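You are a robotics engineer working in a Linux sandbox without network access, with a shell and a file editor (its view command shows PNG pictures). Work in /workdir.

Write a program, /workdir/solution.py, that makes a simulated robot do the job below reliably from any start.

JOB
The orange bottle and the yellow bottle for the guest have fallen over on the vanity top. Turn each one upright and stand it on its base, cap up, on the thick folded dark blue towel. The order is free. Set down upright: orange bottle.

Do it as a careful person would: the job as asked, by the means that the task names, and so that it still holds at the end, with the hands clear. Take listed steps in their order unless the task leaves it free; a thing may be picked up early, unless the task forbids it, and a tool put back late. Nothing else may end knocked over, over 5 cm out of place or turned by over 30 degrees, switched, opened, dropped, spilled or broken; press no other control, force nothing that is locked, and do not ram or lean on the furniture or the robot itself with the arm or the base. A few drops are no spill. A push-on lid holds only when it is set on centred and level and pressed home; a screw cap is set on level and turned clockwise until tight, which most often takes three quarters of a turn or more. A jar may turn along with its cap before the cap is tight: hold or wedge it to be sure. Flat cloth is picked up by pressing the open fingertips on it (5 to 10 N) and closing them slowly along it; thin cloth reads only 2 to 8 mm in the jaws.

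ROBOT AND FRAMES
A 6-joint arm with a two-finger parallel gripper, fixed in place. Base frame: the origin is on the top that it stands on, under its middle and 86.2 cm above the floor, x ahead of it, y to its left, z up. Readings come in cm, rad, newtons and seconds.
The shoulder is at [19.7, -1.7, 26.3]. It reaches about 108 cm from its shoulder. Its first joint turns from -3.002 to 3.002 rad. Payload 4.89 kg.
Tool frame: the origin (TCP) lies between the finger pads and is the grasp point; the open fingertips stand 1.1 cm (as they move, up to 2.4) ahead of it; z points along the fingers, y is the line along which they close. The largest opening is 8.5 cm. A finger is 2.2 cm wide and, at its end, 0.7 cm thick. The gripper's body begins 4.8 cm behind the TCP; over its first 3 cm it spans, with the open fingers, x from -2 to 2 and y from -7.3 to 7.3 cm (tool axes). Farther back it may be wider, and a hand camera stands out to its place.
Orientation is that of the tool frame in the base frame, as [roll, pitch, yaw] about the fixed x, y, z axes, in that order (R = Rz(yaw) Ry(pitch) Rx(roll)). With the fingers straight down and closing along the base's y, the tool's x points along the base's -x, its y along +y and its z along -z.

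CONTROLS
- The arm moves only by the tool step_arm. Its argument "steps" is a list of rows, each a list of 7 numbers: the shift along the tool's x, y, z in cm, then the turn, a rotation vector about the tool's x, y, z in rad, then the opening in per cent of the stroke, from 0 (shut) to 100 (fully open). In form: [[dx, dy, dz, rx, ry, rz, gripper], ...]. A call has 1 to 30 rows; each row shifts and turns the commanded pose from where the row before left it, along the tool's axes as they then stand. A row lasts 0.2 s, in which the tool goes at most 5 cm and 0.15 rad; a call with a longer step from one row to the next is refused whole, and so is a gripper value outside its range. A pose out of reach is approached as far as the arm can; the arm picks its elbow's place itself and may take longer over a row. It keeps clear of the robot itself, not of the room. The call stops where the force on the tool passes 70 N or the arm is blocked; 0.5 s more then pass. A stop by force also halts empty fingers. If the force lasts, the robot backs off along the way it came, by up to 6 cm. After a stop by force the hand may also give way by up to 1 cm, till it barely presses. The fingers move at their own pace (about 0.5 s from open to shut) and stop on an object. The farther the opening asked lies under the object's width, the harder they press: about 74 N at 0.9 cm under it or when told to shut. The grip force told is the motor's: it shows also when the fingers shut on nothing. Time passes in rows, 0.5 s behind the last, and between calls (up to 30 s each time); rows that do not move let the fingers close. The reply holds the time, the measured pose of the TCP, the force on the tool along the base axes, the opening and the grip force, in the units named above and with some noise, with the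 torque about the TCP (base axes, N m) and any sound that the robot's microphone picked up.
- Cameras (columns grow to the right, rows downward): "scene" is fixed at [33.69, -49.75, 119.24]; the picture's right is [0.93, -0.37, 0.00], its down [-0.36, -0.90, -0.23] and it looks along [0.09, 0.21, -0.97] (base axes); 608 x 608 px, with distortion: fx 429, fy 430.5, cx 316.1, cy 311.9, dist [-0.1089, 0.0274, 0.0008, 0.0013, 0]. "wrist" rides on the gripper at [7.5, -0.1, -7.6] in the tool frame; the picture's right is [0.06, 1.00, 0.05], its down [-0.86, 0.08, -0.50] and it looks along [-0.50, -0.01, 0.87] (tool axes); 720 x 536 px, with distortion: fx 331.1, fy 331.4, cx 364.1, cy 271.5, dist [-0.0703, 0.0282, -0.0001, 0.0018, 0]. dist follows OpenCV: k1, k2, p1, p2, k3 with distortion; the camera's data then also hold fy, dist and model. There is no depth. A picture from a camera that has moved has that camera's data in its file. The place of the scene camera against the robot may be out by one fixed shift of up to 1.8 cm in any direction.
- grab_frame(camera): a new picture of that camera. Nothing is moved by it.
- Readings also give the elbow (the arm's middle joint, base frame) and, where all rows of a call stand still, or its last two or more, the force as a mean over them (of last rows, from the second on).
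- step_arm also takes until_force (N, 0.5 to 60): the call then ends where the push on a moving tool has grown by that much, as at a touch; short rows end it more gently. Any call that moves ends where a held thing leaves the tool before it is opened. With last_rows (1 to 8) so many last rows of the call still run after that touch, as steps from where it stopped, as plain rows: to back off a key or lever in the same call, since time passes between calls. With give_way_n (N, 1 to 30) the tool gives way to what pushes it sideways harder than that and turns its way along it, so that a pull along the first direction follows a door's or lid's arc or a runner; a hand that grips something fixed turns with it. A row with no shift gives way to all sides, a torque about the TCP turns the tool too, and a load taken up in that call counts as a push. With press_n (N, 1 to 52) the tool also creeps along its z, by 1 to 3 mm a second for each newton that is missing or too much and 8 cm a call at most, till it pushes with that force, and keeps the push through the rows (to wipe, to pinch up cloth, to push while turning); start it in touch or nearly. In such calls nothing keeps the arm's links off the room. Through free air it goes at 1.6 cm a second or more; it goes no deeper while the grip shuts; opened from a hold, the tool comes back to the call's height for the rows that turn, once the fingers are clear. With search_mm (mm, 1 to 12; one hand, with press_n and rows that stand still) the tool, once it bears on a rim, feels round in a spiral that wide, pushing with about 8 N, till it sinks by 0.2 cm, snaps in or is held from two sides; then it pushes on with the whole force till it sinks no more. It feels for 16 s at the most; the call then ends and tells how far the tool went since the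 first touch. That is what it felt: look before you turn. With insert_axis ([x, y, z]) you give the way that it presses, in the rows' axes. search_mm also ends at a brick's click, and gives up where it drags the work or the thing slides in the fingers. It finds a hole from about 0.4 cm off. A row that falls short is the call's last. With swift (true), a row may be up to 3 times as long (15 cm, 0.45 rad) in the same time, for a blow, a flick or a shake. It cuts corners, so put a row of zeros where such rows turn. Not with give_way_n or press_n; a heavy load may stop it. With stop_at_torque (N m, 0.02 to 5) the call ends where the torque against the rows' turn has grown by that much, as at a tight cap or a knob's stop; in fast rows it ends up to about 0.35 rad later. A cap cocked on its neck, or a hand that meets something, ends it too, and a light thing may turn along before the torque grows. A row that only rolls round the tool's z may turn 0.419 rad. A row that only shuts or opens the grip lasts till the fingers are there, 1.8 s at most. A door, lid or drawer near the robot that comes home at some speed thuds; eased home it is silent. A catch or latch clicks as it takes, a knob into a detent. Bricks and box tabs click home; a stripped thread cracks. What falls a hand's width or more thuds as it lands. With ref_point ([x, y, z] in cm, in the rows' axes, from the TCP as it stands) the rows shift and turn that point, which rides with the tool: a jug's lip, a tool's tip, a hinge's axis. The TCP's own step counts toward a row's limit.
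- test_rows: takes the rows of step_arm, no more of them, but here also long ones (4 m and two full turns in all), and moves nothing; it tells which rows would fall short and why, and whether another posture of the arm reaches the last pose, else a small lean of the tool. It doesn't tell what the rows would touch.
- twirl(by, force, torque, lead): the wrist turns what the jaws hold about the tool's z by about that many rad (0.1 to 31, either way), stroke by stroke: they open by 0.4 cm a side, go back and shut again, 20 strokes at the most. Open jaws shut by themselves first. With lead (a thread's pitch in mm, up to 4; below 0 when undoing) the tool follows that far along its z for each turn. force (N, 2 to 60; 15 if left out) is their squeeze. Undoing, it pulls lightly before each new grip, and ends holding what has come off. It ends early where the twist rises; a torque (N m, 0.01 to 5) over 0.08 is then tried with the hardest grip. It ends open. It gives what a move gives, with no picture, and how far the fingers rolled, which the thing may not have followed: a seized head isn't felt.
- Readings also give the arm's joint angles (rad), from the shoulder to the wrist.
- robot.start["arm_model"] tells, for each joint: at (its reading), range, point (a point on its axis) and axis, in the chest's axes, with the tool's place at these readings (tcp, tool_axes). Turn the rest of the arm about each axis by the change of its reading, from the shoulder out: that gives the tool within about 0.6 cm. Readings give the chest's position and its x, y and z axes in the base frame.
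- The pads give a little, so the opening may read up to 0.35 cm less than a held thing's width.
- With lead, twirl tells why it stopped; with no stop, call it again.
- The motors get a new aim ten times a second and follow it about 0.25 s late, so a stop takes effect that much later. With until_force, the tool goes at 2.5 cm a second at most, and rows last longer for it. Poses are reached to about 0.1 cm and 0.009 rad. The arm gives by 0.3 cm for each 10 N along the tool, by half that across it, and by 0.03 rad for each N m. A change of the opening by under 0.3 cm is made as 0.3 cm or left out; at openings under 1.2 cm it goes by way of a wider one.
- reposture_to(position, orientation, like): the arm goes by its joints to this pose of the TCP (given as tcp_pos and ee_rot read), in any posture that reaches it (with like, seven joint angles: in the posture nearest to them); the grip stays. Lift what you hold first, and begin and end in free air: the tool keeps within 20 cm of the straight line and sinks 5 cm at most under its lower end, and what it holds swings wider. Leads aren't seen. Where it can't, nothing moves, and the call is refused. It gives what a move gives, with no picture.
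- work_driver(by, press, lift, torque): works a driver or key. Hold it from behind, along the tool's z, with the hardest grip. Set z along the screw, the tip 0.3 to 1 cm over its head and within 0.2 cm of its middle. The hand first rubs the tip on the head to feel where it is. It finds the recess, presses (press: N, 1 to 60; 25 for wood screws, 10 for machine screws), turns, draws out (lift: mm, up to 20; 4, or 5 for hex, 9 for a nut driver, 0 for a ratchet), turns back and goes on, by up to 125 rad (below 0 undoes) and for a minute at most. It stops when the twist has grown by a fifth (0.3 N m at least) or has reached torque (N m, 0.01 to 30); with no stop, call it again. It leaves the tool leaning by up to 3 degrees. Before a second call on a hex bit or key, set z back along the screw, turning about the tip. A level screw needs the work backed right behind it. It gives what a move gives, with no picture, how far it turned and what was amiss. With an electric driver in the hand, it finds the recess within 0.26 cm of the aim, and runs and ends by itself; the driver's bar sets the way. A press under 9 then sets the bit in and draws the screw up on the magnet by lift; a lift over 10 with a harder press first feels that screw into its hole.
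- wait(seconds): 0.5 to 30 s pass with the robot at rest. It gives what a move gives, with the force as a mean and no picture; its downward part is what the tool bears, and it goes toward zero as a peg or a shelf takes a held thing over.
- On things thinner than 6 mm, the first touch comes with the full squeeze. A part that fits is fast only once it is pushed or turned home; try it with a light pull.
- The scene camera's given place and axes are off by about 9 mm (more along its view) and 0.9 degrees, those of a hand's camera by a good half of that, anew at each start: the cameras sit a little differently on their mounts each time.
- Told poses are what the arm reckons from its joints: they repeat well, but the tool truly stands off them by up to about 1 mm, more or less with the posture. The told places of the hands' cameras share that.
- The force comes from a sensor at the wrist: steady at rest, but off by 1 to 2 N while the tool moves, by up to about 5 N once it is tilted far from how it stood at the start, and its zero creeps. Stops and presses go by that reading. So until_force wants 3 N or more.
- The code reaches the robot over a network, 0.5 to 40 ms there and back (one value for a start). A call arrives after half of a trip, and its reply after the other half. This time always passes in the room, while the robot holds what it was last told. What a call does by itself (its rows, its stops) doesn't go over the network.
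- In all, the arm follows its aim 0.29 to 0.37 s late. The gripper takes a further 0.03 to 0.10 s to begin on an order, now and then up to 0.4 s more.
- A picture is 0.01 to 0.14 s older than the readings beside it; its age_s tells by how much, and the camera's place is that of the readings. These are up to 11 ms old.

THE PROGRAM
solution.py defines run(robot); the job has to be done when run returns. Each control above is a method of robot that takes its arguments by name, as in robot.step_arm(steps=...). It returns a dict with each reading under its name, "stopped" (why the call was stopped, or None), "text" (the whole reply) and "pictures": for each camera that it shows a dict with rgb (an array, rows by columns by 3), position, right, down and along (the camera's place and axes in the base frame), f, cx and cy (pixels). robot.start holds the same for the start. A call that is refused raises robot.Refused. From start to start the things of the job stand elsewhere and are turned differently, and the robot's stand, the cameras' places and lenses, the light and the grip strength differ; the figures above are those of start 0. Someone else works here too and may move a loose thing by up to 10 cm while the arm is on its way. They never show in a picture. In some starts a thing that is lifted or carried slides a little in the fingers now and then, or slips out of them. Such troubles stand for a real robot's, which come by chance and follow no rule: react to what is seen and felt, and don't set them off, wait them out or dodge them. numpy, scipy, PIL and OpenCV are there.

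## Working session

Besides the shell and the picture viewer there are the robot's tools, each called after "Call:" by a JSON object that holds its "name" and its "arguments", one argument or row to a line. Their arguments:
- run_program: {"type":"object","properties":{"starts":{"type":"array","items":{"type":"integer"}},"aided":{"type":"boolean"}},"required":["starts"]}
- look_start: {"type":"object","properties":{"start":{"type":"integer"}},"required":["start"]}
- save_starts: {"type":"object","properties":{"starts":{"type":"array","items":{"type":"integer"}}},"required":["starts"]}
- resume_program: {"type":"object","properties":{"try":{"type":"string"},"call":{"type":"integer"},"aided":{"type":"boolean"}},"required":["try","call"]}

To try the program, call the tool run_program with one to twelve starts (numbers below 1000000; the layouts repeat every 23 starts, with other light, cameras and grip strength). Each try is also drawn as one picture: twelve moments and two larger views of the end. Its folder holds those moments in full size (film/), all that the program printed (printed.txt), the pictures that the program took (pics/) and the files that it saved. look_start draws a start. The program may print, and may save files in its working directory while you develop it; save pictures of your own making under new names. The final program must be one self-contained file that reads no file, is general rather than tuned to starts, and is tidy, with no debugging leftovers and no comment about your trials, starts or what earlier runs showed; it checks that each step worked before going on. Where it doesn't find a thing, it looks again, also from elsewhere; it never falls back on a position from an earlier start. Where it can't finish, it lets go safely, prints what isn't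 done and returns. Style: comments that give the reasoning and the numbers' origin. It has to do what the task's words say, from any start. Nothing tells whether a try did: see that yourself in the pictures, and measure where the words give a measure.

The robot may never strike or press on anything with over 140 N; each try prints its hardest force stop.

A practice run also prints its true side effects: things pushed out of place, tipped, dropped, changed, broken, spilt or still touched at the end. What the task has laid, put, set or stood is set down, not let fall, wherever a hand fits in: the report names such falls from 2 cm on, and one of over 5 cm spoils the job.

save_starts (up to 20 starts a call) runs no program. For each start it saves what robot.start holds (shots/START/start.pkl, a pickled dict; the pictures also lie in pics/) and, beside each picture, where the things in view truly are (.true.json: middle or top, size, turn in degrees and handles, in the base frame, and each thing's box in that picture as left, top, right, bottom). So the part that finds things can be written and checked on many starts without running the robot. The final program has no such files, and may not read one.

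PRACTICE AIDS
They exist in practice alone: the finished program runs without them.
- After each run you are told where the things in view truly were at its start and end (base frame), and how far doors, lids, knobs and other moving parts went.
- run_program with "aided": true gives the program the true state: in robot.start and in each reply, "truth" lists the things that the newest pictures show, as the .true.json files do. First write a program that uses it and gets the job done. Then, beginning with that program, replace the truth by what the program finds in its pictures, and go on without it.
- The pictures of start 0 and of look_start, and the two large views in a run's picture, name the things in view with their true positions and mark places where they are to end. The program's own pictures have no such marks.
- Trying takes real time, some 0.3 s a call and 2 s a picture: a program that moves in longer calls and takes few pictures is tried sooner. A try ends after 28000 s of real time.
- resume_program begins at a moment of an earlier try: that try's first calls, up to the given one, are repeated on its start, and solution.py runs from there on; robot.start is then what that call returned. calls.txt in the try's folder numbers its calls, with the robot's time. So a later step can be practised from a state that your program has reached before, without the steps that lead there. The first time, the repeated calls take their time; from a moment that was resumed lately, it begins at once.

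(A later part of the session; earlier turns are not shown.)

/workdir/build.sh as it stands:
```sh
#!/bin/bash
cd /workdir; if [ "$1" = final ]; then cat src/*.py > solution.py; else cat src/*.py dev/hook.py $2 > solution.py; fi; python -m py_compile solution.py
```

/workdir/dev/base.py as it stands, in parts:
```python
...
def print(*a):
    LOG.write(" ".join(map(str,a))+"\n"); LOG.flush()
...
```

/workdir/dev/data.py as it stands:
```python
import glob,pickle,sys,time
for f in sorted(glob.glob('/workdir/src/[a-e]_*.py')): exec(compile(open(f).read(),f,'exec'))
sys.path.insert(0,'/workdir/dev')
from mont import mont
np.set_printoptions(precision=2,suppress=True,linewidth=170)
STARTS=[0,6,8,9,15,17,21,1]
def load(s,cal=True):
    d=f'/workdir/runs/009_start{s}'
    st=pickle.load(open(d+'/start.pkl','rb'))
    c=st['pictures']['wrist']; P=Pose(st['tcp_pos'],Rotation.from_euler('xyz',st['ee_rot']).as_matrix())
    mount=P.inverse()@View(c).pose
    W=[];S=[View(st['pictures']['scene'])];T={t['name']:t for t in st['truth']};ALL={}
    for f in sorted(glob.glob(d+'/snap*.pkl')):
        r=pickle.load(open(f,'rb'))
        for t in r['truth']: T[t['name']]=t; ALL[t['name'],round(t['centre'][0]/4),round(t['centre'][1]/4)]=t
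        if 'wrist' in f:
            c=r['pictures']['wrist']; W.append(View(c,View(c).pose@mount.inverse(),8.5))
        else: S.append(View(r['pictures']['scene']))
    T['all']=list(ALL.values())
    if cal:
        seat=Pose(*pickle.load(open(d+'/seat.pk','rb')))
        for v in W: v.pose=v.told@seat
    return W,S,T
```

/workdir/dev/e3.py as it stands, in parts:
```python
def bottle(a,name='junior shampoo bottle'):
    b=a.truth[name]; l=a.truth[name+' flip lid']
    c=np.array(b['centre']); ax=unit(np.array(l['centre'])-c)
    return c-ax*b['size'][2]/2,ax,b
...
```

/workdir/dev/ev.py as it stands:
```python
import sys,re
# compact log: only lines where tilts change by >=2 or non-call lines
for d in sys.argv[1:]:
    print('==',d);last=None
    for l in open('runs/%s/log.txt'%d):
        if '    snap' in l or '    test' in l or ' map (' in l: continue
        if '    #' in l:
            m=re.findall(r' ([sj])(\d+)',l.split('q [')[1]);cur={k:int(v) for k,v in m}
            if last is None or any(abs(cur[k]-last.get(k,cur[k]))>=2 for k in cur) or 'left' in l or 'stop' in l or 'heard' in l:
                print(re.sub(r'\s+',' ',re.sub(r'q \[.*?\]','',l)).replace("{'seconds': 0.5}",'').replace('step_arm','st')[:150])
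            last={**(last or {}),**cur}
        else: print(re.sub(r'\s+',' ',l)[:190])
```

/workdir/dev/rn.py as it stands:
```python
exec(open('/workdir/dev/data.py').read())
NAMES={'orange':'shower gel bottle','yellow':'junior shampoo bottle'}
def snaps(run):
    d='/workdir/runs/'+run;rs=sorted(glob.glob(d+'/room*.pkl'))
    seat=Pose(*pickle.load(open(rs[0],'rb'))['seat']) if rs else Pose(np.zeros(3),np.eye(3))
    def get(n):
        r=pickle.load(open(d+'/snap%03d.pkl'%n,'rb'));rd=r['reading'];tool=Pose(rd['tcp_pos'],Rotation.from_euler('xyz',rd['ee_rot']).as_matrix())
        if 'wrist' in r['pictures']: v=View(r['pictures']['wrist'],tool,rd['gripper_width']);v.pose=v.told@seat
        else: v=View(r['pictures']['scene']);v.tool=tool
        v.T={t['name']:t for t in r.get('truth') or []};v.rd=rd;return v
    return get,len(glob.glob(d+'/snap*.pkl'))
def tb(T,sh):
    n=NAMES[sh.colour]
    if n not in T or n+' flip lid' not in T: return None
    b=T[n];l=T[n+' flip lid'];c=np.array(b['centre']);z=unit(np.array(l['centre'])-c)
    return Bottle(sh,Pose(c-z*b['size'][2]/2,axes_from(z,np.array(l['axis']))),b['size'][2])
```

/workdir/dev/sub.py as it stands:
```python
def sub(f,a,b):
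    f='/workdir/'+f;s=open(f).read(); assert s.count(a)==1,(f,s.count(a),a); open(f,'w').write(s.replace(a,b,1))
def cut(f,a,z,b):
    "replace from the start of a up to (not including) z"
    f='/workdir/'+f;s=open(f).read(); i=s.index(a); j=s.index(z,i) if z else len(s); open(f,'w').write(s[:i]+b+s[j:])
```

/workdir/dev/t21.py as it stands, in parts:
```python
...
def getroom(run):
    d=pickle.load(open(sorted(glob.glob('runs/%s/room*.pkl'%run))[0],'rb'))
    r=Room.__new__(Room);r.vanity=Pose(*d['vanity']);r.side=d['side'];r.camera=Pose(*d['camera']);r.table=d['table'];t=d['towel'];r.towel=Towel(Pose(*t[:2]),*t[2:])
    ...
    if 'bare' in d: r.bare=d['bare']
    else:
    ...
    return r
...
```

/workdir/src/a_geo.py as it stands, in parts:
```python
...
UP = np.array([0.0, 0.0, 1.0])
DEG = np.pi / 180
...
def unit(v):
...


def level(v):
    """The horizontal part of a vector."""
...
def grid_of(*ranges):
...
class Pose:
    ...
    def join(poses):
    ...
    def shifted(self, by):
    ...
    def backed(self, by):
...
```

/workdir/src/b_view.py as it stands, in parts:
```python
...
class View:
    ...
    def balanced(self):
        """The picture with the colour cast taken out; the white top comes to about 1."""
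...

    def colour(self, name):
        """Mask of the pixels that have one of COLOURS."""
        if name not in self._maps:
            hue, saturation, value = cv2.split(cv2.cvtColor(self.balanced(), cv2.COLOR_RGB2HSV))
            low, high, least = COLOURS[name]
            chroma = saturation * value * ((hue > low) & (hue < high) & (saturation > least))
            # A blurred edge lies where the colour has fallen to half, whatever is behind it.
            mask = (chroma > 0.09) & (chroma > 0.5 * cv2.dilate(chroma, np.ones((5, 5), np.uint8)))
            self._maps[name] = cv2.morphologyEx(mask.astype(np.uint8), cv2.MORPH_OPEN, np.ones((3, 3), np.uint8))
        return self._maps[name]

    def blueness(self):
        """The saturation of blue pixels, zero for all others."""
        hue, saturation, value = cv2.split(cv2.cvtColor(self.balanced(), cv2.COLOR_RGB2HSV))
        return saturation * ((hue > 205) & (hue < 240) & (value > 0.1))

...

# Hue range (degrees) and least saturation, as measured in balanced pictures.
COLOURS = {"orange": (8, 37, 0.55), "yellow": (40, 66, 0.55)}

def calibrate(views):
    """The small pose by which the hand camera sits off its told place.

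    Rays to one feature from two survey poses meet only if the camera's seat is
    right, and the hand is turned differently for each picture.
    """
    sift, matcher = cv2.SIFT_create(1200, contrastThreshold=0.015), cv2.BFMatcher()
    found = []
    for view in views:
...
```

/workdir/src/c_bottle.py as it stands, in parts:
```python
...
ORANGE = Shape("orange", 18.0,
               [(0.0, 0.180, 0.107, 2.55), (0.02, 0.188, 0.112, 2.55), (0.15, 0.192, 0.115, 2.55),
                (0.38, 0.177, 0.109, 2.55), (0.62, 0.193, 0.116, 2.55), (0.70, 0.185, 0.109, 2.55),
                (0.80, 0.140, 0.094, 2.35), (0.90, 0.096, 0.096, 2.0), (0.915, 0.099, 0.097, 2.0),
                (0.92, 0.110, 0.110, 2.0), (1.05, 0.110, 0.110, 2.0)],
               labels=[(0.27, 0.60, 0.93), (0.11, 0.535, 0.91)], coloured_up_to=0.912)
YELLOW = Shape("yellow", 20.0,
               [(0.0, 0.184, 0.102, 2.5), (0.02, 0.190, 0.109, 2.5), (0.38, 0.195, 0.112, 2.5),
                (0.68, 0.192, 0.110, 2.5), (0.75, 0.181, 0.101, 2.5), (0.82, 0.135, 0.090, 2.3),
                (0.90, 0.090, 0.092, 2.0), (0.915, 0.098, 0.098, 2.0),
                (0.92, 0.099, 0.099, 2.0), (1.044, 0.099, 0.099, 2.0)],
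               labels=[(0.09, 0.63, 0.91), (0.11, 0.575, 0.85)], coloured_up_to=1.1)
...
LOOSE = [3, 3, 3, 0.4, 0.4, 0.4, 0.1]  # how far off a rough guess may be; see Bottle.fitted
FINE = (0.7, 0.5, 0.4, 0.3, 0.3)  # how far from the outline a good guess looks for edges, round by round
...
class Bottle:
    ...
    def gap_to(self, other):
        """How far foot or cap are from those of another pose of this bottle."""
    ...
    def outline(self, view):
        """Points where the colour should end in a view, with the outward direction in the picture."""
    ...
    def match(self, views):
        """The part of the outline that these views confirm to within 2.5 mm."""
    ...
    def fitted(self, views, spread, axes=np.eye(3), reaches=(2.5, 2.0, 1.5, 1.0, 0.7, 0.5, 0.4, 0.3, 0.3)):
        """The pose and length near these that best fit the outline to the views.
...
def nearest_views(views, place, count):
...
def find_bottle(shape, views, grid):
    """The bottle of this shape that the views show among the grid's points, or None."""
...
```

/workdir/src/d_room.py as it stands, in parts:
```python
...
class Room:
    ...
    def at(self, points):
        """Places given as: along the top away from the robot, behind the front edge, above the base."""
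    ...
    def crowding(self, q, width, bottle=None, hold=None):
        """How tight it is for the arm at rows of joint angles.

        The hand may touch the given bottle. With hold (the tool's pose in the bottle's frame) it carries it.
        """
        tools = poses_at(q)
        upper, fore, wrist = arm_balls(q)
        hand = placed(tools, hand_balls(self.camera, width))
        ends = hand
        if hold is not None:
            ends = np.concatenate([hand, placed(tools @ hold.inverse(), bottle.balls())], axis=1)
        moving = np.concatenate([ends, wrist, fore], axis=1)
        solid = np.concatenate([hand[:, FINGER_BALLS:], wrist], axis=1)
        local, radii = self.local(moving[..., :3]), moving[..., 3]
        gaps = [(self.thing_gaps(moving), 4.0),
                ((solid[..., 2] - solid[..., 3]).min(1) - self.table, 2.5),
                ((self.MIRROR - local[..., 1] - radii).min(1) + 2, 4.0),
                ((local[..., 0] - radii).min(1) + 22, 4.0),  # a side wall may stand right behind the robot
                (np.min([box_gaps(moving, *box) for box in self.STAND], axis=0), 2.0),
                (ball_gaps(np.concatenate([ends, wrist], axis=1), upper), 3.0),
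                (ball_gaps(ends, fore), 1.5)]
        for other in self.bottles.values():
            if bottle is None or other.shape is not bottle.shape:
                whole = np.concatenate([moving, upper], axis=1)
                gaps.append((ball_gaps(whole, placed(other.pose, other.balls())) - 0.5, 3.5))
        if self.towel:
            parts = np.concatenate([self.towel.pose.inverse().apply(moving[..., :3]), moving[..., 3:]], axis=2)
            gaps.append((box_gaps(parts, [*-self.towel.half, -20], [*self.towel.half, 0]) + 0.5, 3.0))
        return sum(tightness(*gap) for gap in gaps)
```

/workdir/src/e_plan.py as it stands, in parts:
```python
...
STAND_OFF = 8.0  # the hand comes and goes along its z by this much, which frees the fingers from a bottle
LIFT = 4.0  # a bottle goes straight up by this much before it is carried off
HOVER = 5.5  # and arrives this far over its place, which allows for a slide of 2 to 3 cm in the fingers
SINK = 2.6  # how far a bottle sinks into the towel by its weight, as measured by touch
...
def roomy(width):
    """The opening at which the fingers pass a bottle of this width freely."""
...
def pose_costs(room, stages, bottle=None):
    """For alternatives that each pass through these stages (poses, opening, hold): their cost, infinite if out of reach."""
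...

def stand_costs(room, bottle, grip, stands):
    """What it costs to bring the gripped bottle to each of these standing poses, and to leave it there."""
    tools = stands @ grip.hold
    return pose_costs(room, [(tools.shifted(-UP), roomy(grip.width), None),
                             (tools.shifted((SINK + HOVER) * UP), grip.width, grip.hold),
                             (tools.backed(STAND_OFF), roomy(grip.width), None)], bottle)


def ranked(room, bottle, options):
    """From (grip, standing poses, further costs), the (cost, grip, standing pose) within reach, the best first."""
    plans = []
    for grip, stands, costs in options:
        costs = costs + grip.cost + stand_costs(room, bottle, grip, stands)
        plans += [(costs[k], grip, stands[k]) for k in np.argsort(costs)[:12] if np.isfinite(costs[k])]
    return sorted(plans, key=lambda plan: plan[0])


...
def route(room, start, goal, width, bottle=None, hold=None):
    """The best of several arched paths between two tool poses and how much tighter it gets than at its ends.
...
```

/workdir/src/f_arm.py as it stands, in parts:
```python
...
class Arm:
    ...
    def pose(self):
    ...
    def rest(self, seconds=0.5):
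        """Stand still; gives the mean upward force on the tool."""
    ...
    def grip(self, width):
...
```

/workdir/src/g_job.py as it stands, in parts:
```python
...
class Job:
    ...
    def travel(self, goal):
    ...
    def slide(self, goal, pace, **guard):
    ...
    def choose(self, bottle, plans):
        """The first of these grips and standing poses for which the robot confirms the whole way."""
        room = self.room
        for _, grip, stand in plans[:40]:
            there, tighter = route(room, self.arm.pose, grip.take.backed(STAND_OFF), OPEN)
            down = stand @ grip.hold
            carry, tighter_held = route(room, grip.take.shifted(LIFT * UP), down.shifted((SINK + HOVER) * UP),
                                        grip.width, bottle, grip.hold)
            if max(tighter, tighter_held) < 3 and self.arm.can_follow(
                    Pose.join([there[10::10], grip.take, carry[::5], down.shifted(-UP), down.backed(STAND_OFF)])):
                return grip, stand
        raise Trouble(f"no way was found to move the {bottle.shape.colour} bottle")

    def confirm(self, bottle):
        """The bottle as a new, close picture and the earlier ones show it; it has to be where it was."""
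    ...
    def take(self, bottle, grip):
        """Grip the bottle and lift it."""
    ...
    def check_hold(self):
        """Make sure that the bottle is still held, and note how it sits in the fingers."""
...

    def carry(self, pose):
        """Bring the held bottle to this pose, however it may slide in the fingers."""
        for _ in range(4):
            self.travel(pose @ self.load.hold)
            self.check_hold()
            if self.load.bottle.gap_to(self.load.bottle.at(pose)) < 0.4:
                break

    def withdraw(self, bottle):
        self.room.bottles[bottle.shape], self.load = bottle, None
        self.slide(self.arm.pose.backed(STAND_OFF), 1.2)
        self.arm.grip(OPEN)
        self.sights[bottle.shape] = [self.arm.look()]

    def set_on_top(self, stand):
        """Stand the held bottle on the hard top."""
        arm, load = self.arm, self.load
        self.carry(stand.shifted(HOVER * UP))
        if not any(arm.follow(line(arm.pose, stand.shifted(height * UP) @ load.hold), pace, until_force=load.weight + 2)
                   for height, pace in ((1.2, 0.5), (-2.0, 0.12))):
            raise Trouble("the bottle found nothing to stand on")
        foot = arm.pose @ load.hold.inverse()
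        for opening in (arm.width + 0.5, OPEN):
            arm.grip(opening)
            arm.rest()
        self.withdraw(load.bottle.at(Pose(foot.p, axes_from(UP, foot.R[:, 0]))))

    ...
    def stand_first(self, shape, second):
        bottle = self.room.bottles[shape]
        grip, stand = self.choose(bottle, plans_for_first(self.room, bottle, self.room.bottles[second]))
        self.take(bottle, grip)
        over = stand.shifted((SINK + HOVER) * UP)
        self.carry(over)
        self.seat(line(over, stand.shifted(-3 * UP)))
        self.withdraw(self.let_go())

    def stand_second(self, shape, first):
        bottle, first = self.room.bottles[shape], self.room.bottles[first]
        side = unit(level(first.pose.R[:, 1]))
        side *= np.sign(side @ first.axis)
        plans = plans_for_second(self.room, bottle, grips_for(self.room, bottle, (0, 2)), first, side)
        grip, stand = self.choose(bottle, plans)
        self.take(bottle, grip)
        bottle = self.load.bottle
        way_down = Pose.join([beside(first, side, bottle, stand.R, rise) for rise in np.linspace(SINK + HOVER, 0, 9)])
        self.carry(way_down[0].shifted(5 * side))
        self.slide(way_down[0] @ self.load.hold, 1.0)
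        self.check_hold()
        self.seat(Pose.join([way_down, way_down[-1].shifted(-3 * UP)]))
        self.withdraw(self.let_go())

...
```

```bash
cd /workdir && python - <<'E'
exec(open('/workdir/dev/sub.py').read())
sub('src/d_room.py',"[*self.towel.half, 0]) + 0.5, 3.0))","[*self.towel.half, 0]), 5.5))")
cut('src/e_plan.py','def stand_costs','def ranked','''def arrival(tools):
    """Where the hand ends its way with a bottle that it is to set down at these tool poses: higher, and a little short."""
    return tools.shifted((SINK + HOVER) * UP - 4 * unit(level(tools.R[..., 2])))


def stand_costs(room, bottle, grip, stands):
    """What it costs to bring the gripped bottle to each of these standing poses, and to leave it there."""
    tools = stands @ grip.hold
    return pose_costs(room, [(tools.shifted(-UP), roomy(grip.width), None), (arrival(tools), grip.width, grip.hold),
                             (tools.backed(STAND_OFF), roomy(grip.width), None)], bottle)


''')
sub('src/g_job.py','''            carry, tighter_held = route(room, grip.take.shifted(LIFT * UP), down.shifted((SINK + HOVER) * UP),
                                        grip.width, bottle, grip.hold)''','''            carry, tighter_held = route(room, grip.take.shifted(LIFT * UP), arrival(down), grip.width, bottle, grip.hold)''')
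cut('src/g_job.py','    def carry(','    def withdraw','''    def carry(self, stand, over):
        """Bring the held bottle to a pose over the one in which it is to stand, however it slides in the fingers."""
        self.travel(arrival(stand @ self.load.hold))
        self.check_hold()
        for _ in range(3):
            self.slide(over @ self.load.hold, 1.5)
            self.arm.rest()
            self.check_hold()
            if self.load.bottle.gap_to(self.load.bottle.at(over)) < 0.4:
                break

''')
sub('src/g_job.py','self.carry(stand.shifted(HOVER * UP))','self.carry(stand, stand.shifted(HOVER * UP))')
sub('src/g_job.py','self.carry(over)','self.carry(stand, over)')
sub('src/g_job.py','''        self.carry(way_down[0].shifted(5 * side))
        self.slide(way_down[0] @ self.load.hold, 1.0)
        self.check_hold()
''','''        self.carry(stand, way_down[0])
''')
E
./build.sh dev; python dev/t21.py 028_start{1,6}
```

```text
028_start1 404
   top 0.02 c0.01 tilt10 h0.42 s0.0 cam+1 w3.9 uv [ -4.8 -27.4] moved 1 [-0.3  0.9  1.6  1.3  0.5  0.4] t 0.6
   1st 0.60 c0.03 tilt20 h0.54 s0.4 cam+1 w4.1 uv [-3.6  0.1] moved 28 [ 0.   0.7  1.8  1.3  2.  -0.1] t 1.9
   2nd 0.31 c0.20 tilt25 h0.54 s0.8 cam-1 w4.5 uv [ 3.3 -0.1] moved 64 [0.6 0.5 2.6 3.  2.7 1.7] t 0.3
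028_start6 428
   top 0.31 c0.30 tilt10 h0.42 s0.4 cam+1 w6.4 uv [-24.   -5.9] moved 1 [-0.4  1.2  0.9  0.8  1.   0.1] t 0.7
   1st 1.29 c0.16 tilt30 h0.60 s0.4 cam+1 w4.1 uv [3.4 1.3] moved 28 [-0.8  0.3  2.2  1.6  1.1  0.4] t 1.7
   2nd 0.83 c0.44 tilt40 h0.60 s1.2 cam-1 w4.5 uv [-3.  -1.2] moved 65 [-0.1  0.5  1.8  1.5  1.9  2.9] t 0.2
```

Call:
{"name": "run_program", "arguments": {
  "starts": [1,6,8,14],
  "aided": true
}}

```text
start 1: the program ran to its end; ended at 70 s after 44 calls; force stops 0; side effects: none; picture: runs/029_start1/film.png
truly, at the start (base frame, cm): shower gel bottle middle [64.0, 16.8, 3.0], turned 104.0 degrees; folded hand towel middle [39.2, 5.9, 2.0]; junior shampoo bottle middle [98.0, 31.3, 17.5], turned -177.0 degrees; shower gel bottle flip lid middle [54.7, 14.2, 3.0], turned to 0.0 degrees (shut 0.0, open 150.0); toilet roll middle [88.4, 2.2, 4.2], turned -65.0 degrees
truly, at the end (base frame, cm): shower gel bottle middle [68.6, 18.6, 1.9], turned -165.0 degrees; folded hand towel middle [39.2, 5.9, 2.0]; junior shampoo bottle middle [98.0, 31.3, 17.5], turned -177.0 degrees; shower gel bottle flip lid middle [66.2, 27.9, 2.0], turned to 0.0 degrees (shut 0.0, open 150.0); toilet roll middle [88.4, 2.2, 4.2], turned -65.0 degrees; scrubbing brush middle [86.8, 21.0, 3.6], turned -58.0 degrees; toilet roll middle [66.0, 39.0, 4.2], turned 27.0 degrees; box of gauze pads middle [83.4, 43.7, 4.7], turned 86.0 degrees; face cloth middle [42.1, 35.7, -0.1], its own corners [[54.9, 50.4, 0.2], [28.1, 49.0, 0.0], [29.5, 21.2, -0.2], [56.9, 23.5, 0.0]], 100% lying open; hair dryer middle [94.7, 37.4, 2.5], turned -176.0 degrees; junior shampoo bottle flip lid middle [98.0, 31.4, 28.2], turned to -0.0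 degrees (shut 0.0, open 150.0); wide-tooth comb middle [60.2, 50.7, -0.1], turned -174.0 degrees; hair dryer switch middle [98.8, 39.6, 4.1], slid to -0.0 (shut 0.0, open 1.8)
truly, parts that move: shower gel bottle flip lid turns from 0 (shut) to 150 (open) degrees: 0 at the start, 0 to 0 on the way, 0 at the end; junior shampoo bottle flip lid turns from 0 (shut) to 150 (open) degrees: -0 at the start, -0 to -0 on the way, -0 at the end; right mirror door turns from 0 (shut) to 105 (open) degrees: 0 at the start, 0 to 0 on the way, 0 at the end; hair dryer switch slides from 0 (shut) to 18 (open) mm: -0 at the start, -0 to -0 on the way, -0 at the end
^^^^
  File "solution.py", line 1217, in go
    raise Trouble(f"the hand ended {distance:.1f} cm short of its goal ({stopped or 'not stopped'})")
<run_path>.Trouble: the hand ended 0.1 cm short of its goal (stopped in row 28: the held thing left the tool; the commanded pose is now the measured one)

start 6: the program ran to its end; ended at 69 s after 44 calls; force stops 0; side effects: none; picture: runs/029_start6/film.png
truly, at the start (base frame, cm): shower gel bottle middle [65.2, 4.6, 1.5], turned 89.0 degrees; folded hand towel middle [41.7, 2.7, 1.9]; junior shampoo bottle middle [107.8, 19.6, 17.7], turned 176.0 degrees; shower gel bottle flip lid middle [55.6, 4.8, 1.5], turned to 0.0 degrees (shut 0.0, open 150.0); face cloth middle [49.8, 31.9, -0.4], its own corners [[65.5, 45.5, 0.5], [36.6, 47.8, -0.3], [34.6, 18.5, -0.4], [63.6, 17.1, -0.2]], 100% lying open; measuring jug middle [22.6, 26.8, 6.8], turned -15.0 degrees
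truly, at the end (base frame, cm): shower gel bottle middle [60.2, 11.6, 1.5], turned 73.0 degrees; folded hand towel middle [41.7, 2.7, 1.9]; junior shampoo bottle middle [107.8, 19.6, 17.7], turned 176.0 degrees; scrubbing brush middle [85.5, 10.5, 3.6], turned -94.0 degrees; shower gel bottle flip lid middle [50.9, 14.3, 1.5], turned to 0.0 degrees (shut 0.0, open 150.0); face cloth middle [49.8, 31.9, -0.4], its own corners [[65.5, 45.5, 0.5], [36.6, 47.8, -0.3], [34.6, 18.5, -0.4], [63.6, 17.1, -0.2]], 100% lying open; junior shampoo bottle flip lid middle [107.8, 19.7, 28.4], turned to -0.0 degrees (shut 0.0, open 150.0)
truly, parts that move: shower gel bottle flip lid turns from 0 (shut) to 150 (open) degrees: 0 at the start, 0 to 0 on the way, 0 at the end; junior shampoo bottle flip lid turns from 0 (shut) to 150 (open) degrees: -0 at the start, -0 to -0 on the way, -0 at the end; right mirror door turns from 0 (shut) to 105 (open) degrees: 0 at the start, 0 to 0 on the way, 0 at the end; hair dryer switch slides from 0 (shut) to 19 (open) mm: -0 at the start, -0 to -0 on the way, -0 at the end
^^^^
  File "solution.py", line 1217, in go
    raise Trouble(f"the hand ended {distance:.1f} cm short of its goal ({stopped or 'not stopped'})")
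<run_path>.Trouble: the hand ended 7.0 cm short of its goal (stopped in row 21: the held thing left the tool; the commanded pose is now the measured one)

start 8: the program ran to its end; ended at 96 s after 66 calls; force stops 0; side effects: none; picture: runs/029_start8/film.png
truly, at the start (base frame, cm): shower gel bottle middle [54.1, 23.2, 1.8], turned -101.0 degrees; folded hand towel middle [45.7, 4.9, 1.8]; junior shampoo bottle middle [89.7, 30.2, 17.6], turned -175.0 degrees; box of gauze pads middle [82.0, -1.7, 4.6], turned 65.0 degrees
truly, at the end (base frame, cm): shower gel bottle middle [58.5, 22.0, 8.5], turned 96.0 degrees; folded hand towel middle [45.7, 4.9, 1.8]; junior shampoo bottle middle [89.7, 30.2, 17.6], turned -175.0 degrees; shower gel bottle flip lid middle [58.5, 22.0, 18.1], turned to -0.0 degrees (shut 0.0, open 150.0); scrubbing brush middle [71.7, 18.1, 3.5], turned -76.0 degrees; box of bandages middle [53.7, 38.7, 4.6], turned 87.0 degrees; box of gauze pads middle [82.0, -1.7, 4.6], turned 65.0 degrees; toilet roll middle [70.3, 40.8, 4.0], turned -100.0 degrees; face cloth middle [32.2, 32.5, -0.3], its own corners [[45.0, 48.0, 0.3], [17.2, 45.6, -0.2], [19.8, 17.3, -0.4], [47.8, 20.6, -0.2]], 100% lying open; hair dryer middle [86.1, 36.3, 2.3], turned -174.0 degrees; wide-tooth comb middle [50.5, 48.5, -0.2], turned -173.0 degrees; junior shampoo bottle flip lid middle [89.6, 30.2, 28.3], turned to -0.0 degrees (shut 0.0, open 150.0); hair dryer switch middle [90.2, 38.6, 4.1], slid to -0.0 (shut 0.0, open 1.8); tissue middle [69.4, 56.1, 2.8], its own corners [[77.7, 62.6, 2.2], [59.4, 59.6, 2.2], [60.0, 56.0, 6.2], [78.3, 59.0, 6.2]], 55% lying open
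truly, parts that move: junior shampoo bottle flip lid turns from 0 (shut) to 150 (open) degrees: -0 at the start, -0 to -0 on the way, -0 at the end; hair dryer switch slides from 0 (shut) to 18 (open) mm: -0 at the start, -0 to -0 on the way, -0 at the end; right mirror door turns from 0 (shut) to 105 (open) degrees: 0 at the start, 0 to 0 on the way, 0 at the end; shower gel bottle flip lid turns from 0 (shut) to 150 (open) degrees: 0 at the start, 0 to 0.1 on the way, -0 at the end

    seen = self.confirm(bottle)
  File "solution.py", line 1529, in g
    try: r=f(self,*a,**k)
           ~^^^^^^^^^^^^^
  File "solution.py", line 1338, in confirm
    raise Trouble(f"the {bottle.shape.colour} bottle is not where it was")
<run_path>.Trouble: the orange bottle is not where it was

start 14: the program ran to its end; ended at 95 s after 65 calls; force stops 0; side effects: none; picture: runs/029_start14/film.png
truly, at the start (base frame, cm): shower gel bottle middle [59.3, 16.6, 1.2], turned 92.0 degrees; folded hand towel middle [40.1, 6.5, 1.6]; junior shampoo bottle middle [102.0, 37.9, 17.7], turned -175.0 degrees
truly, at the end (base frame, cm): shower gel bottle middle [59.6, 17.2, 8.1], turned 40.0 degrees; folded hand towel middle [40.1, 6.5, 1.6]; junior shampoo bottle middle [102.0, 37.9, 17.7], turned -175.0 degrees; shower gel bottle flip lid middle [59.6, 17.2, 17.8], turned to -0.0 degrees (shut 0.0, open 150.0); scrubbing brush middle [83.6, 25.2, 3.4], turned -75.0 degrees; top left vanity drawer middle [46.3, 26.5, -13.4], slid to 0.0 (shut 0.0, open 64.7); face cloth middle [41.5, 40.2, -0.6], its own corners [[54.4, 56.4, -0.8], [25.5, 53.8, -0.5], [28.6, 24.0, -0.7], [58.0, 27.7, -0.5]], 100% lying open; wide-tooth comb middle [60.6, 56.8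, -0.4], turned -174.0 degrees; hair dryer middle [98.2, 44.3, 2.2], turned -174.0 degrees; junior shampoo bottle flip lid middle [102.0, 38.0, 28.3], turned to -0.0 degrees (shut 0.0, open 150.0)
truly, parts that move: junior shampoo bottle flip lid turns from 0 (shut) to 150 (open) degrees: -0 at the start, -0 to -0 on the way, -0 at the end; right mirror door turns from 0 (shut) to 105 (open) degrees: 0 at the start, 0 to 0 on the way, 0 at the end; shower gel bottle flip lid turns from 0 (shut) to 150 (open) degrees: 0 at the start, 0 to 0 on the way, -0 at the end; top left vanity drawer slides from 0 (shut) to 647 (open) mm: 0 at the start, 0 to 0 on the way, 0 at the end

    seen = self.confirm(bottle)
  File "solution.py", line 1529, in g
    try: r=f(self,*a,**k)
           ~^^^^^^^^^^^^^
  File "solution.py", line 1338, in confirm
    raise Trouble(f"the {bottle.shape.colour} bottle is not where it was")
<run_path>.Trouble: the orange bottle is not where it was
```

```bash
cd /workdir && python dev/ev.py 029_start1 029_start6 029_start8 029_start14 | grep -v "File\|^ *[~^]\|raise\|try:\|self\.\|Job(\|Traceback\|survey\|run_path"; sed -n '/close_on/,/Traceback/p' runs/029_start1/log.txt | grep '#' | cut -c1-140;  sed -n '/close_on/,/Traceback/p' runs/029_start6/log.txt | grep '#'| cut -c1-140
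```

```text
== 029_start1
 4.3 #3 st 10 [86.1, 14.79, 46.9] F [-0.7, 0.2, -0.2] w 8.53 0.00 s90 j0 
 36.1 map 
 o(64,17,3) lean 93.0 L 17.9 | err(-0.2,0.0,0.1) truetilt 90 
 y(98,31,17) lean 1.8 L 20.9 | err(-0.1,-0.1,-0.2) truetilt 0 
 36.1 choose cost 0.00 tilt10.0 h0.420 s0.00 cam+1 w 3.93 uv [ -4.83 -27.38] yaw 166.20 
 52.3 confirm o(64,17,3) lean 93.3 L 18.0 | err(-0.3,0.0,0.1) ax(-3.2,-0.4) yaw0 true90 L 18.2 
 59.2 close_on 17 tilt9.9 h0.417 s-0.09 cam+1 o(64,17,3) lean 93.3 L 18.0 | err(-0.3,0.1,-0.0) ax(-3.3,0.5) yaw-5 true90 L 18.2 
 63.0 follow_trace tilt2.4 h0.375 s2.63 cam+1 o(64,17,4) lean 100.8 L 18.0 | err(-0.4,0.2,0.3) ax(-10.1,-0.0) yaw3 true91 L 18.2 
 69.6 #44 st 28 [67.09, 9.98, 14.44] F [-0.6, -3.3, -1.9] w 0.00 67.70 s89 j0 stopped in row 28: the held thing left the tool; the commanded pose is n
 69.6 !! stand_on_top Trouble('the hand ended 0.1 cm short of its goal (stopped in row 28: the held thing left the tool; the commanded pose is now the measured one)') 
 
== 029_start6
 5.0 #3 st 13 [89.89, 8.45, 47.1] F [-0.2, 0.1, 0.9] w 8.53 0.00 s90 j0 
 36.7 map 
 o(65,5,2) lean 93.4 L 17.8 | err(-0.0,0.1,0.1) truetilt 90 
 y(108,20,18) lean 0.6 L 20.2 | err(-0.0,0.0,0.1) truetilt 0 
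 36.7 choose cost 0.30 tilt10.0 h0.420 s0.40 cam+1 w 6.36 uv [-23.88 -6.14] yaw 45.21 
 54.2 confirm o(65,5,1) lean 91.1 L 17.8 | err(-0.0,-0.1,-0.0) ax(0.5,-1.1) yaw1 true90 L 18.2 
 61.0 close_on 45 tilt12.0 h0.423 s0.36 cam+1 o(65,5,1) lean 91.1 L 17.8 | err(-0.0,-0.1,0.1) ax(0.1,-1.1) yaw-1 true90 L 18.2 
 64.2 follow_trace tilt12.0 h0.421 s0.33 cam+1 o(65,5,5) lean 91.2 L 17.8 | err(-0.0,0.0,0.1) ax(0.0,-1.2) yaw-1 true90 L 18.2 
 69.2 #44 st 28 [68.33, 2.19, 21.84] F [-1.3, 0.7, -1.8] w 0.00 32.90 s90 j0 stopped in row 21: the held thing left the tool; the commanded pose is no
 69.2 !! stand_on_top Trouble('the hand ended 7.0 cm short of its goal (stopped in row 21: the held thing left the tool; the commanded pose is now the measured one)') 
 
== 029_start8
 5.2 #3 st 15 [88.59, 15.98, 47.0] F [-0.2, -0.4, 0.6] w 8.53 0.20 s88 j0 
 34.1 map 
 o(54,23,2) lean 91.3 L 17.9 | err(-0.2,-0.2,0.2) truetilt 88 
 y(90,30,18) lean 0.4 L 20.4 | err(0.1,0.1,-0.0) truetilt 0 
 34.1 choose cost 1.15 tilt40.0 h0.480 s0.40 cam-1 w 6.54 uv [17.28 11.88] yaw -104.04 
 48.8 confirm o(54,23,2) lean 89.6 L 17.8 | err(-0.2,-0.1,0.2) ax(0.2,0.8) yaw-1 true89 L 18.3 
 55.4 close_on 35 tilt41.7 h0.480 s0.48 cam-1 o(54,23,2) lean 89.6 L 17.8 | err(-0.1,-0.1,0.3) ax(0.3,0.8) yaw1 true89 L 18.3 
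 58.5 follow_trace tilt41.6 h0.480 s0.48 cam-1 o(54,23,6) lean 89.7 L 17.8 | err(-0.0,-0.2,0.3) ax(-0.4,0.9) yaw1 true89 L 18.3 
 65.4 #44 st 30 [53.88, 21.49, 18.27] F [-1.6, 1.1, -3.1] w 6.67 46.10 s22 j0 
 67.4 #45 st 7 [53.61, 21.29, 15.9] F [-2.0, 0.7, -2.7] w 6.65 45.70 s1 j0 
 68.4 follow_trace tilt42.4 h0.481 s0.60 cam-1 o(54,21,16) lean 1.0 L 17.8 | err(0.1,-0.3,0.2) ax(-0.6,0.2) yaw0 true(0.5,-1.2) L 18.3 
 70.5 #48 st 7 [57.38, 21.79, 13.22] F [-2.3, 0.6, -2.6] w 6.60 43.20 s3 j0 
 71.5 follow_trace tilt41.1 h0.474 s0.95 cam-1 o(58,22,14) lean 1.5 L 17.8 | err(0.1,-0.6,0.3) ax(-0.1,-2.0) yaw-0 true(0.4,3.5) L 18.3 
 73.0 #51 st 4 [57.05, 21.72, 13.16] F [-2.0, 0.9, -2.9] w 6.60 43.60 s1 j0 
 74.1 follow_trace tilt40.2 h0.476 s1.06 cam-1 o(58,22,14) lean 1.0 L 17.8 | err(0.2,-0.5,0.2) ax(-0.6,-0.8) yaw0 true(0.2,1.8) L 18.3 
 78.9 #55 st 27 {'until_force': 7.04} [56.93, 21.78, 8.24] F [-2.2, 0.7, -1.0] w 6.60 43.60 s0 j0 stopped in row 9: the force on the tool changed by a
 87.6 stand_on_top (2s) DONE 
 87.6 choose cost 0.13 tilt25.0 h0.600 s0.40 cam+1 w 4.13 uv [-3.47 -0.99] yaw -74.04 
 96.0 !! confirm Trouble('the orange bottle is not where it was') 
 96.0 !! stand_first Trouble('the orange bottle is not where it was') 
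 
== 029_start14
 6.0 #3 st 18 [86.42, 22.37, 47.03] F [0.0, 0.4, -0.2] w 8.52 0.00 s90 j0 
 35.3 map 
 o(59,17,1) lean 91.7 L 17.9 | err(0.0,0.1,0.2) truetilt 90 
 y(102,38,18) lean 0.1 L 20.1 | err(-0.2,-0.1,0.3) truetilt 0 
 35.3 choose cost 0.46 tilt10.0 h0.420 s0.40 cam+1 w 6.38 uv [ 9.98 -20.37] yaw 126.63 
 51.3 confirm o(59,17,1) lean 91.2 L 17.9 | err(0.0,-0.0,0.1) ax(-0.0,-1.2) yaw0 true90 L 18.2 
 58.1 close_on 38 tilt10.6 h0.420 s0.50 cam+1 o(59,16,1) lean 91.2 L 17.9 | err(-0.0,-0.0,0.1) ax(0.7,-1.2) yaw4 true90 L 18.2 
 61.3 follow_trace tilt10.5 h0.419 s0.53 cam+1 o(59,16,5) lean 91.4 L 17.9 | err(-0.0,-0.0,0.1) ax(0.7,-1.4) yaw4 true90 L 18.2 
 67.7 #44 st 28 [63.18, 12.34, 14.62] F [-1.8, 1.0, -1.0] w 6.53 23.40 s1 j0 
 68.8 follow_trace tilt7.6 h0.407 s0.19 cam+1 o(63,13,16) lean 2.7 L 17.9 | err(-0.0,0.2,0.4) ax(0.3,-4.8) yaw4 true(0.1,2.1) L 18.2 
 70.9 #47 st 7 [60.65, 15.84, 11.78] F [-1.3, -0.2, -0.6] w 6.53 23.90 s4 j0 
 71.9 follow_trace tilt5.3 h0.403 s0.04 cam+1 o(61,16,14) lean 2.3 L 17.9 | err(-0.0,0.3,0.3) ax(0.2,-6.1) yaw4 true(-0.2,3.8) L 18.2 
 73.5 #50 st 4 [60.55, 16.07, 11.77] F [-1.3, 0.3, -1.1] w 6.53 23.90 s6 j0 
 74.5 follow_trace tilt4.6 h0.405 s-0.05 cam+1 o(61,16,13) lean 0.8 L 17.9 | err(0.0,0.3,0.4) ax(0.2,-6.7) yaw5 true(-0.1,5.9) L 18.2 
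 79.0 #54 st 27 {'until_force': 5.9} [60.49, 16.07, 6.94] F [-1.0, 0.9, 3.3] w 6.53 23.90 s7 j0 stopped in row 8: the force on the tool changed by as 
 80.5 #55 st 3 [60.48, 16.07, 6.93] F [-0.82, 0.7, 3.1] w 7.03 0.10 s3 j0 
 81.5 #56 wait 0  [60.48, 16.07, 6.93] F [-0.77, 0.68, 3.08] w 7.03 0.00 s1 j0 
 87.8 stand_on_top (2s) DONE 
 87.8 choose cost 0.07 tilt25.0 h0.540 s0.40 cam+1 w 4.08 uv [ 3.56 -0.34] yaw 84.63 
 94.5 !! confirm Trouble('the orange bottle is not where it was') 
 94.5 !! stand_first Trouble('the orange bottle is not where it was') 
 
  62.0     #41 step_arm 7  [65.43, 17.27, 6.75] F [-0.8, -0.1, -4.8] w 4.00 92.60 q [ 0.04  0.6   1.98  2.81  1.52 -0.22] s90 j0 
  63.0     #42 wait 0 {'seconds': 0.5} [65.42, 17.27, 6.75] F [-0.88, -0.12, -4.82] w 4.00 93.20 q [ 0.04  0.6   1.98  2.81  1.52 -0.22] s90
  69.6     #44 step_arm 28  [67.09, 9.98, 14.44] F [-0.6, -3.3, -1.9] w 0.00 67.70 q [-0.38  1.02  1.19  0.7   0.7   0.05] s89 j0 stopped in
  63.2     #41 step_arm 7  [66.56, 4.69, 5.78] F [-0.4, 0.0, -4.8] w 6.53 40.50 q [-0.17  0.61  2.01  2.85  1.5  -0.14] s90 j0 
  64.2     #42 wait 0 {'seconds': 0.5} [66.56, 4.69, 5.77] F [-0.34, -0.09, -4.57] w 6.53 40.80 q [-0.17  0.61  2.01  2.85  1.5  -0.14] s90 
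  69.2     #44 step_arm 28  [68.33, 2.19, 21.84] F [-1.3, 0.7, -1.8] w 0.00 32.90 q [-0.34  0.9   0.94  0.84  1.16 -0.04] s90 j0 stopped in 
```

```bash
cd /workdir
cat > dev/t22.py <<'E'
exec(open('dev/rn.py').read())
ims=[]
for run,ns,sh in (('029_start14',(13,15,19),ORANGE),('029_start8',(13,15,19),ORANGE)):
    get,N=snaps(run);print(N)
    for n in ns:
        v=get(n);b=tb(v.T,sh);im=np.clip(v.balanced()*200,0,255).astype(np.uint8);im[~v.clear]//=2
        cs,_=cv2.findContours(v.colour(sh.colour),cv2.RETR_LIST,cv2.CHAIN_APPROX_NONE);cv2.drawContours(im,cs,-1,(0,0,255),2)
        if b is not None:
            for p in b.outline(v)[1]: cv2.circle(im,tuple(int(x) for x in p),3,(0,255,0),-1)
        ims.append(cv2.resize(im,None,fx=.55,fy=.55,interpolation=cv2.INTER_AREA))
cv2.imwrite('tmp/a.png',np.vstack([np.hstack(ims[:3]),np.hstack(ims[3:])])[...,::-1])
E
python dev/t22.py
```

```text
20
20
```

View /workdir/tmp/a.png

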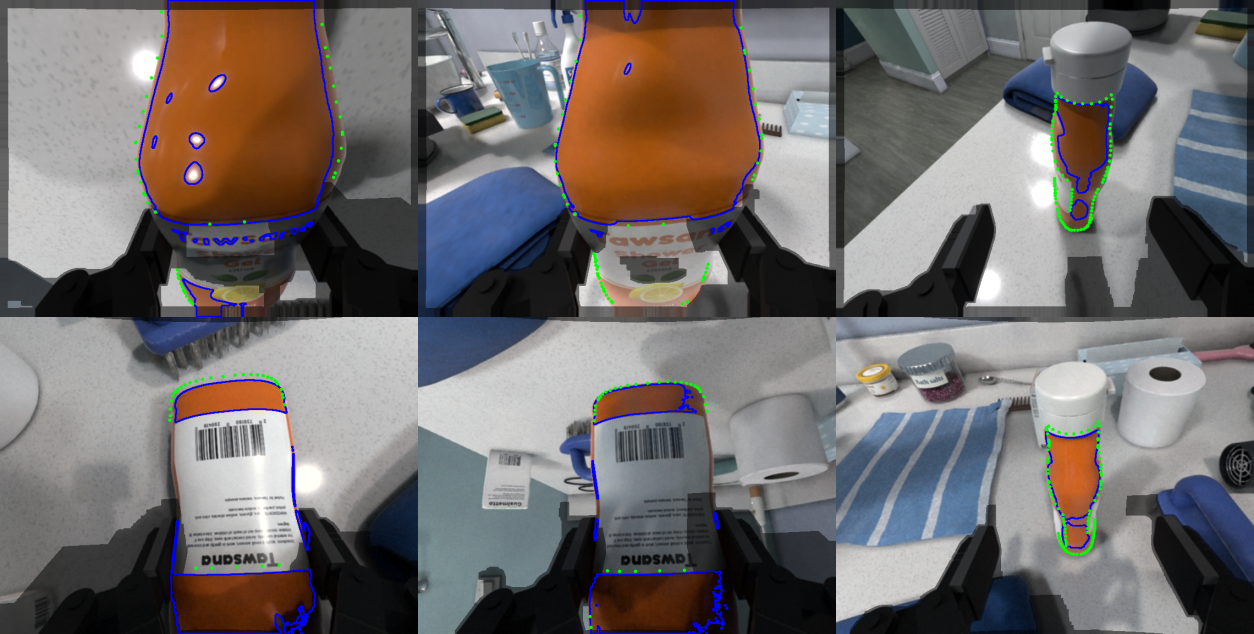

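```bash
cd /workdir && python - <<'E'
exec(open('/workdir/dev/sub.py').read())
cut('src/b_view.py','    def colour(self','    def blueness','''    def colour(self, name):
        """Mask of the pixels that have one of HUES."""
        if name not in self._maps:
            hue, saturation, value = cv2.split(cv2.cvtColor(self.balanced(), cv2.COLOR_RGB2HSV))
            low, high = HUES[name]
            chroma = saturation * value * ((hue > low) & (hue < high) & (saturation > PALE))
            # A blurred edge lies where the colour has fallen to half, whatever is behind it.
            mask = (chroma > 0.06) & (chroma > 0.5 * cv2.dilate(chroma, np.ones((5, 5), np.uint8)))
            mask = cv2.morphologyEx(mask.astype(np.uint8), cv2.MORPH_OPEN, np.ones((3, 3), np.uint8))
            count, patches = cv2.connectedComponents(mask)
            vivid = np.bincount(patches[(saturation > VIVID) & (chroma > 0.09) & (mask > 0)], minlength=count)
            self._maps[name] = (vivid > 0.1 * np.bincount(patches.ravel()))[patches].astype(np.uint8)
        return self._maps[name]

''')
cut('src/b_view.py','# Hue range','def calibrate','''# As measured in balanced pictures: the bottles' hues (degrees) and their least
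# saturation, face on and at their rims, which mirror the white top.
HUES = {"orange": (8, 37), "yellow": (40, 66)}
VIVID, PALE = 0.55, 0.25


''')
E
python dev/t22.py; cat > dev/t23.py <<'E'
exec(open('dev/t21.py').read().split("if __name__")[0])
def f(v): return '('+','.join('%.1f'%x for x in v)+')'
def err(b,t): R=b.pose.R;return 'e%s ax%s dL%.1f'%(f((b.middle-t.middle)),f(((b.axis-t.axis)@R)[:2]/DEG),b.length-t.length)
for run in sys.argv[1:]:
    get,N=snaps(run);r=getroom(run);V=[get(n) for n in range(2,12)];out=[run[4:]]
    for pale in (.55,.25):
      PALE=pale
      for v in V: v._maps={}
      for sh in (ORANGE,YELLOW):
        t=next(b for b in (tb(v.T,sh) for v in V) if b)
        b=find_bottle(sh,V,r.at(grid_of(np.arange(-8,122,1.5),np.arange(-6,55,1.5),np.arange(1,32,1.5))))
        out.append(b and err(b,t)+' m%.2f'%b.match(nearest_views(V,b.middle,4)))
        if sh is ORANGE and b:
            v=get(12);c=b.fitted([v]+nearest_views(V,b.middle,4),LOOSE,reaches=(1.5,1)+FINE);out.append('> '+err(c,t)+' m%.2f |'%c.match([v]))
      print(*out);out=['      ']
E
python dev/t23.py 029_start{1,6,8,14} 028_start17 010_start15
```

```text
20
20
start1 e(-0.2,-0.0,0.2) ax(0.6,-0.4) dL-0.3 m0.83 > e(-0.1,-0.0,-0.2) ax(-2.3,-0.3) dL-0.2 m0.75 | e(0.1,0.2,-0.2) ax(1.7,1.3) dL0.7 m0.79
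       e(-0.2,-0.1,0.1) ax(0.3,-0.6) dL-0.0 m0.89 > e(-0.2,-0.0,0.1) ax(-0.2,-0.6) dL-0.1 m0.81 | e(-0.1,-0.1,0.2) ax(-1.1,-0.8) dL0.5 m0.89
start6 e(-0.1,0.0,0.1) ax(0.8,-2.3) dL-0.4 m0.87 > e(0.0,0.0,-0.1) ax(0.5,-1.1) dL-0.4 m0.76 | e(0.0,-0.0,0.1) ax(0.5,0.7) dL0.0 m0.77
       e(-0.1,0.0,0.0) ax(0.5,-0.4) dL-0.1 m0.94 > e(-0.1,0.0,0.1) ax(0.4,-0.2) dL-0.2 m0.76 | e(-0.0,-0.1,0.1) ax(-1.3,-0.7) dL0.4 m0.92
start8 e(-0.2,-0.2,0.3) ax(1.0,2.4) dL-0.4 m0.92 > e(-0.2,-0.1,0.2) ax(0.2,0.8) dL-0.5 m0.89 | e(-0.1,-0.1,-0.0) ax(-0.2,0.1) dL0.1 m0.73
       e(-0.3,-0.1,0.1) ax(0.2,0.2) dL-0.0 m0.94 > e(-0.2,-0.1,0.1) ax(-0.0,-0.1) dL-0.1 m0.92 | e(-0.1,-0.2,0.0) ax(-0.1,-0.1) dL0.5 m0.87
start14 e(-0.2,-0.0,0.1) ax(-0.4,-1.7) dL-0.3 m0.87 > e(-0.1,-0.0,-0.0) ax(-0.0,-1.2) dL-0.3 m0.75 | e(-0.2,-0.1,0.3) ax(-0.0,-0.5) dL-0.1 m0.77
       e(-0.2,-0.1,0.0) ax(-0.0,-1.1) dL-0.0 m0.93 > e(-0.1,-0.1,0.1) ax(-0.1,-0.3) dL-0.1 m0.74 | e(-0.1,-0.1,0.2) ax(-1.9,-1.2) dL0.6 m0.92
start17 e(0.4,-0.0,0.4) ax(-0.6,0.2) dL-1.4 m0.75 > e(0.0,-0.0,-0.1) ax(-1.7,0.2) dL-0.5 m0.78 | e(-0.0,-0.1,0.3) ax(-0.2,-0.6) dL-0.3 m0.72
       e(-0.1,-0.1,0.0) ax(0.2,0.0) dL-0.1 m0.90 > e(-0.1,-0.0,0.1) ax(0.4,0.0) dL-0.2 m0.87 | e(0.0,0.0,-0.0) ax(-1.1,-0.4) dL0.6 m0.90
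start15 e(0.0,0.1,0.4) ax(0.9,3.5) dL-0.7 m0.90 > e(-0.1,-0.0,0.0) ax(0.2,1.6) dL-0.6 m0.65 | e(-0.0,0.1,-0.1) ax(1.9,2.1) dL-0.2 m0.77
       e(0.1,0.1,0.1) ax(-0.3,-0.2) dL-0.1 m0.93 > e(0.0,0.0,0.1) ax(0.2,0.4) dL-0.2 m0.62 | e(0.1,0.1,0.3) ax(-0.7,-0.8) dL0.1 m0.81
```

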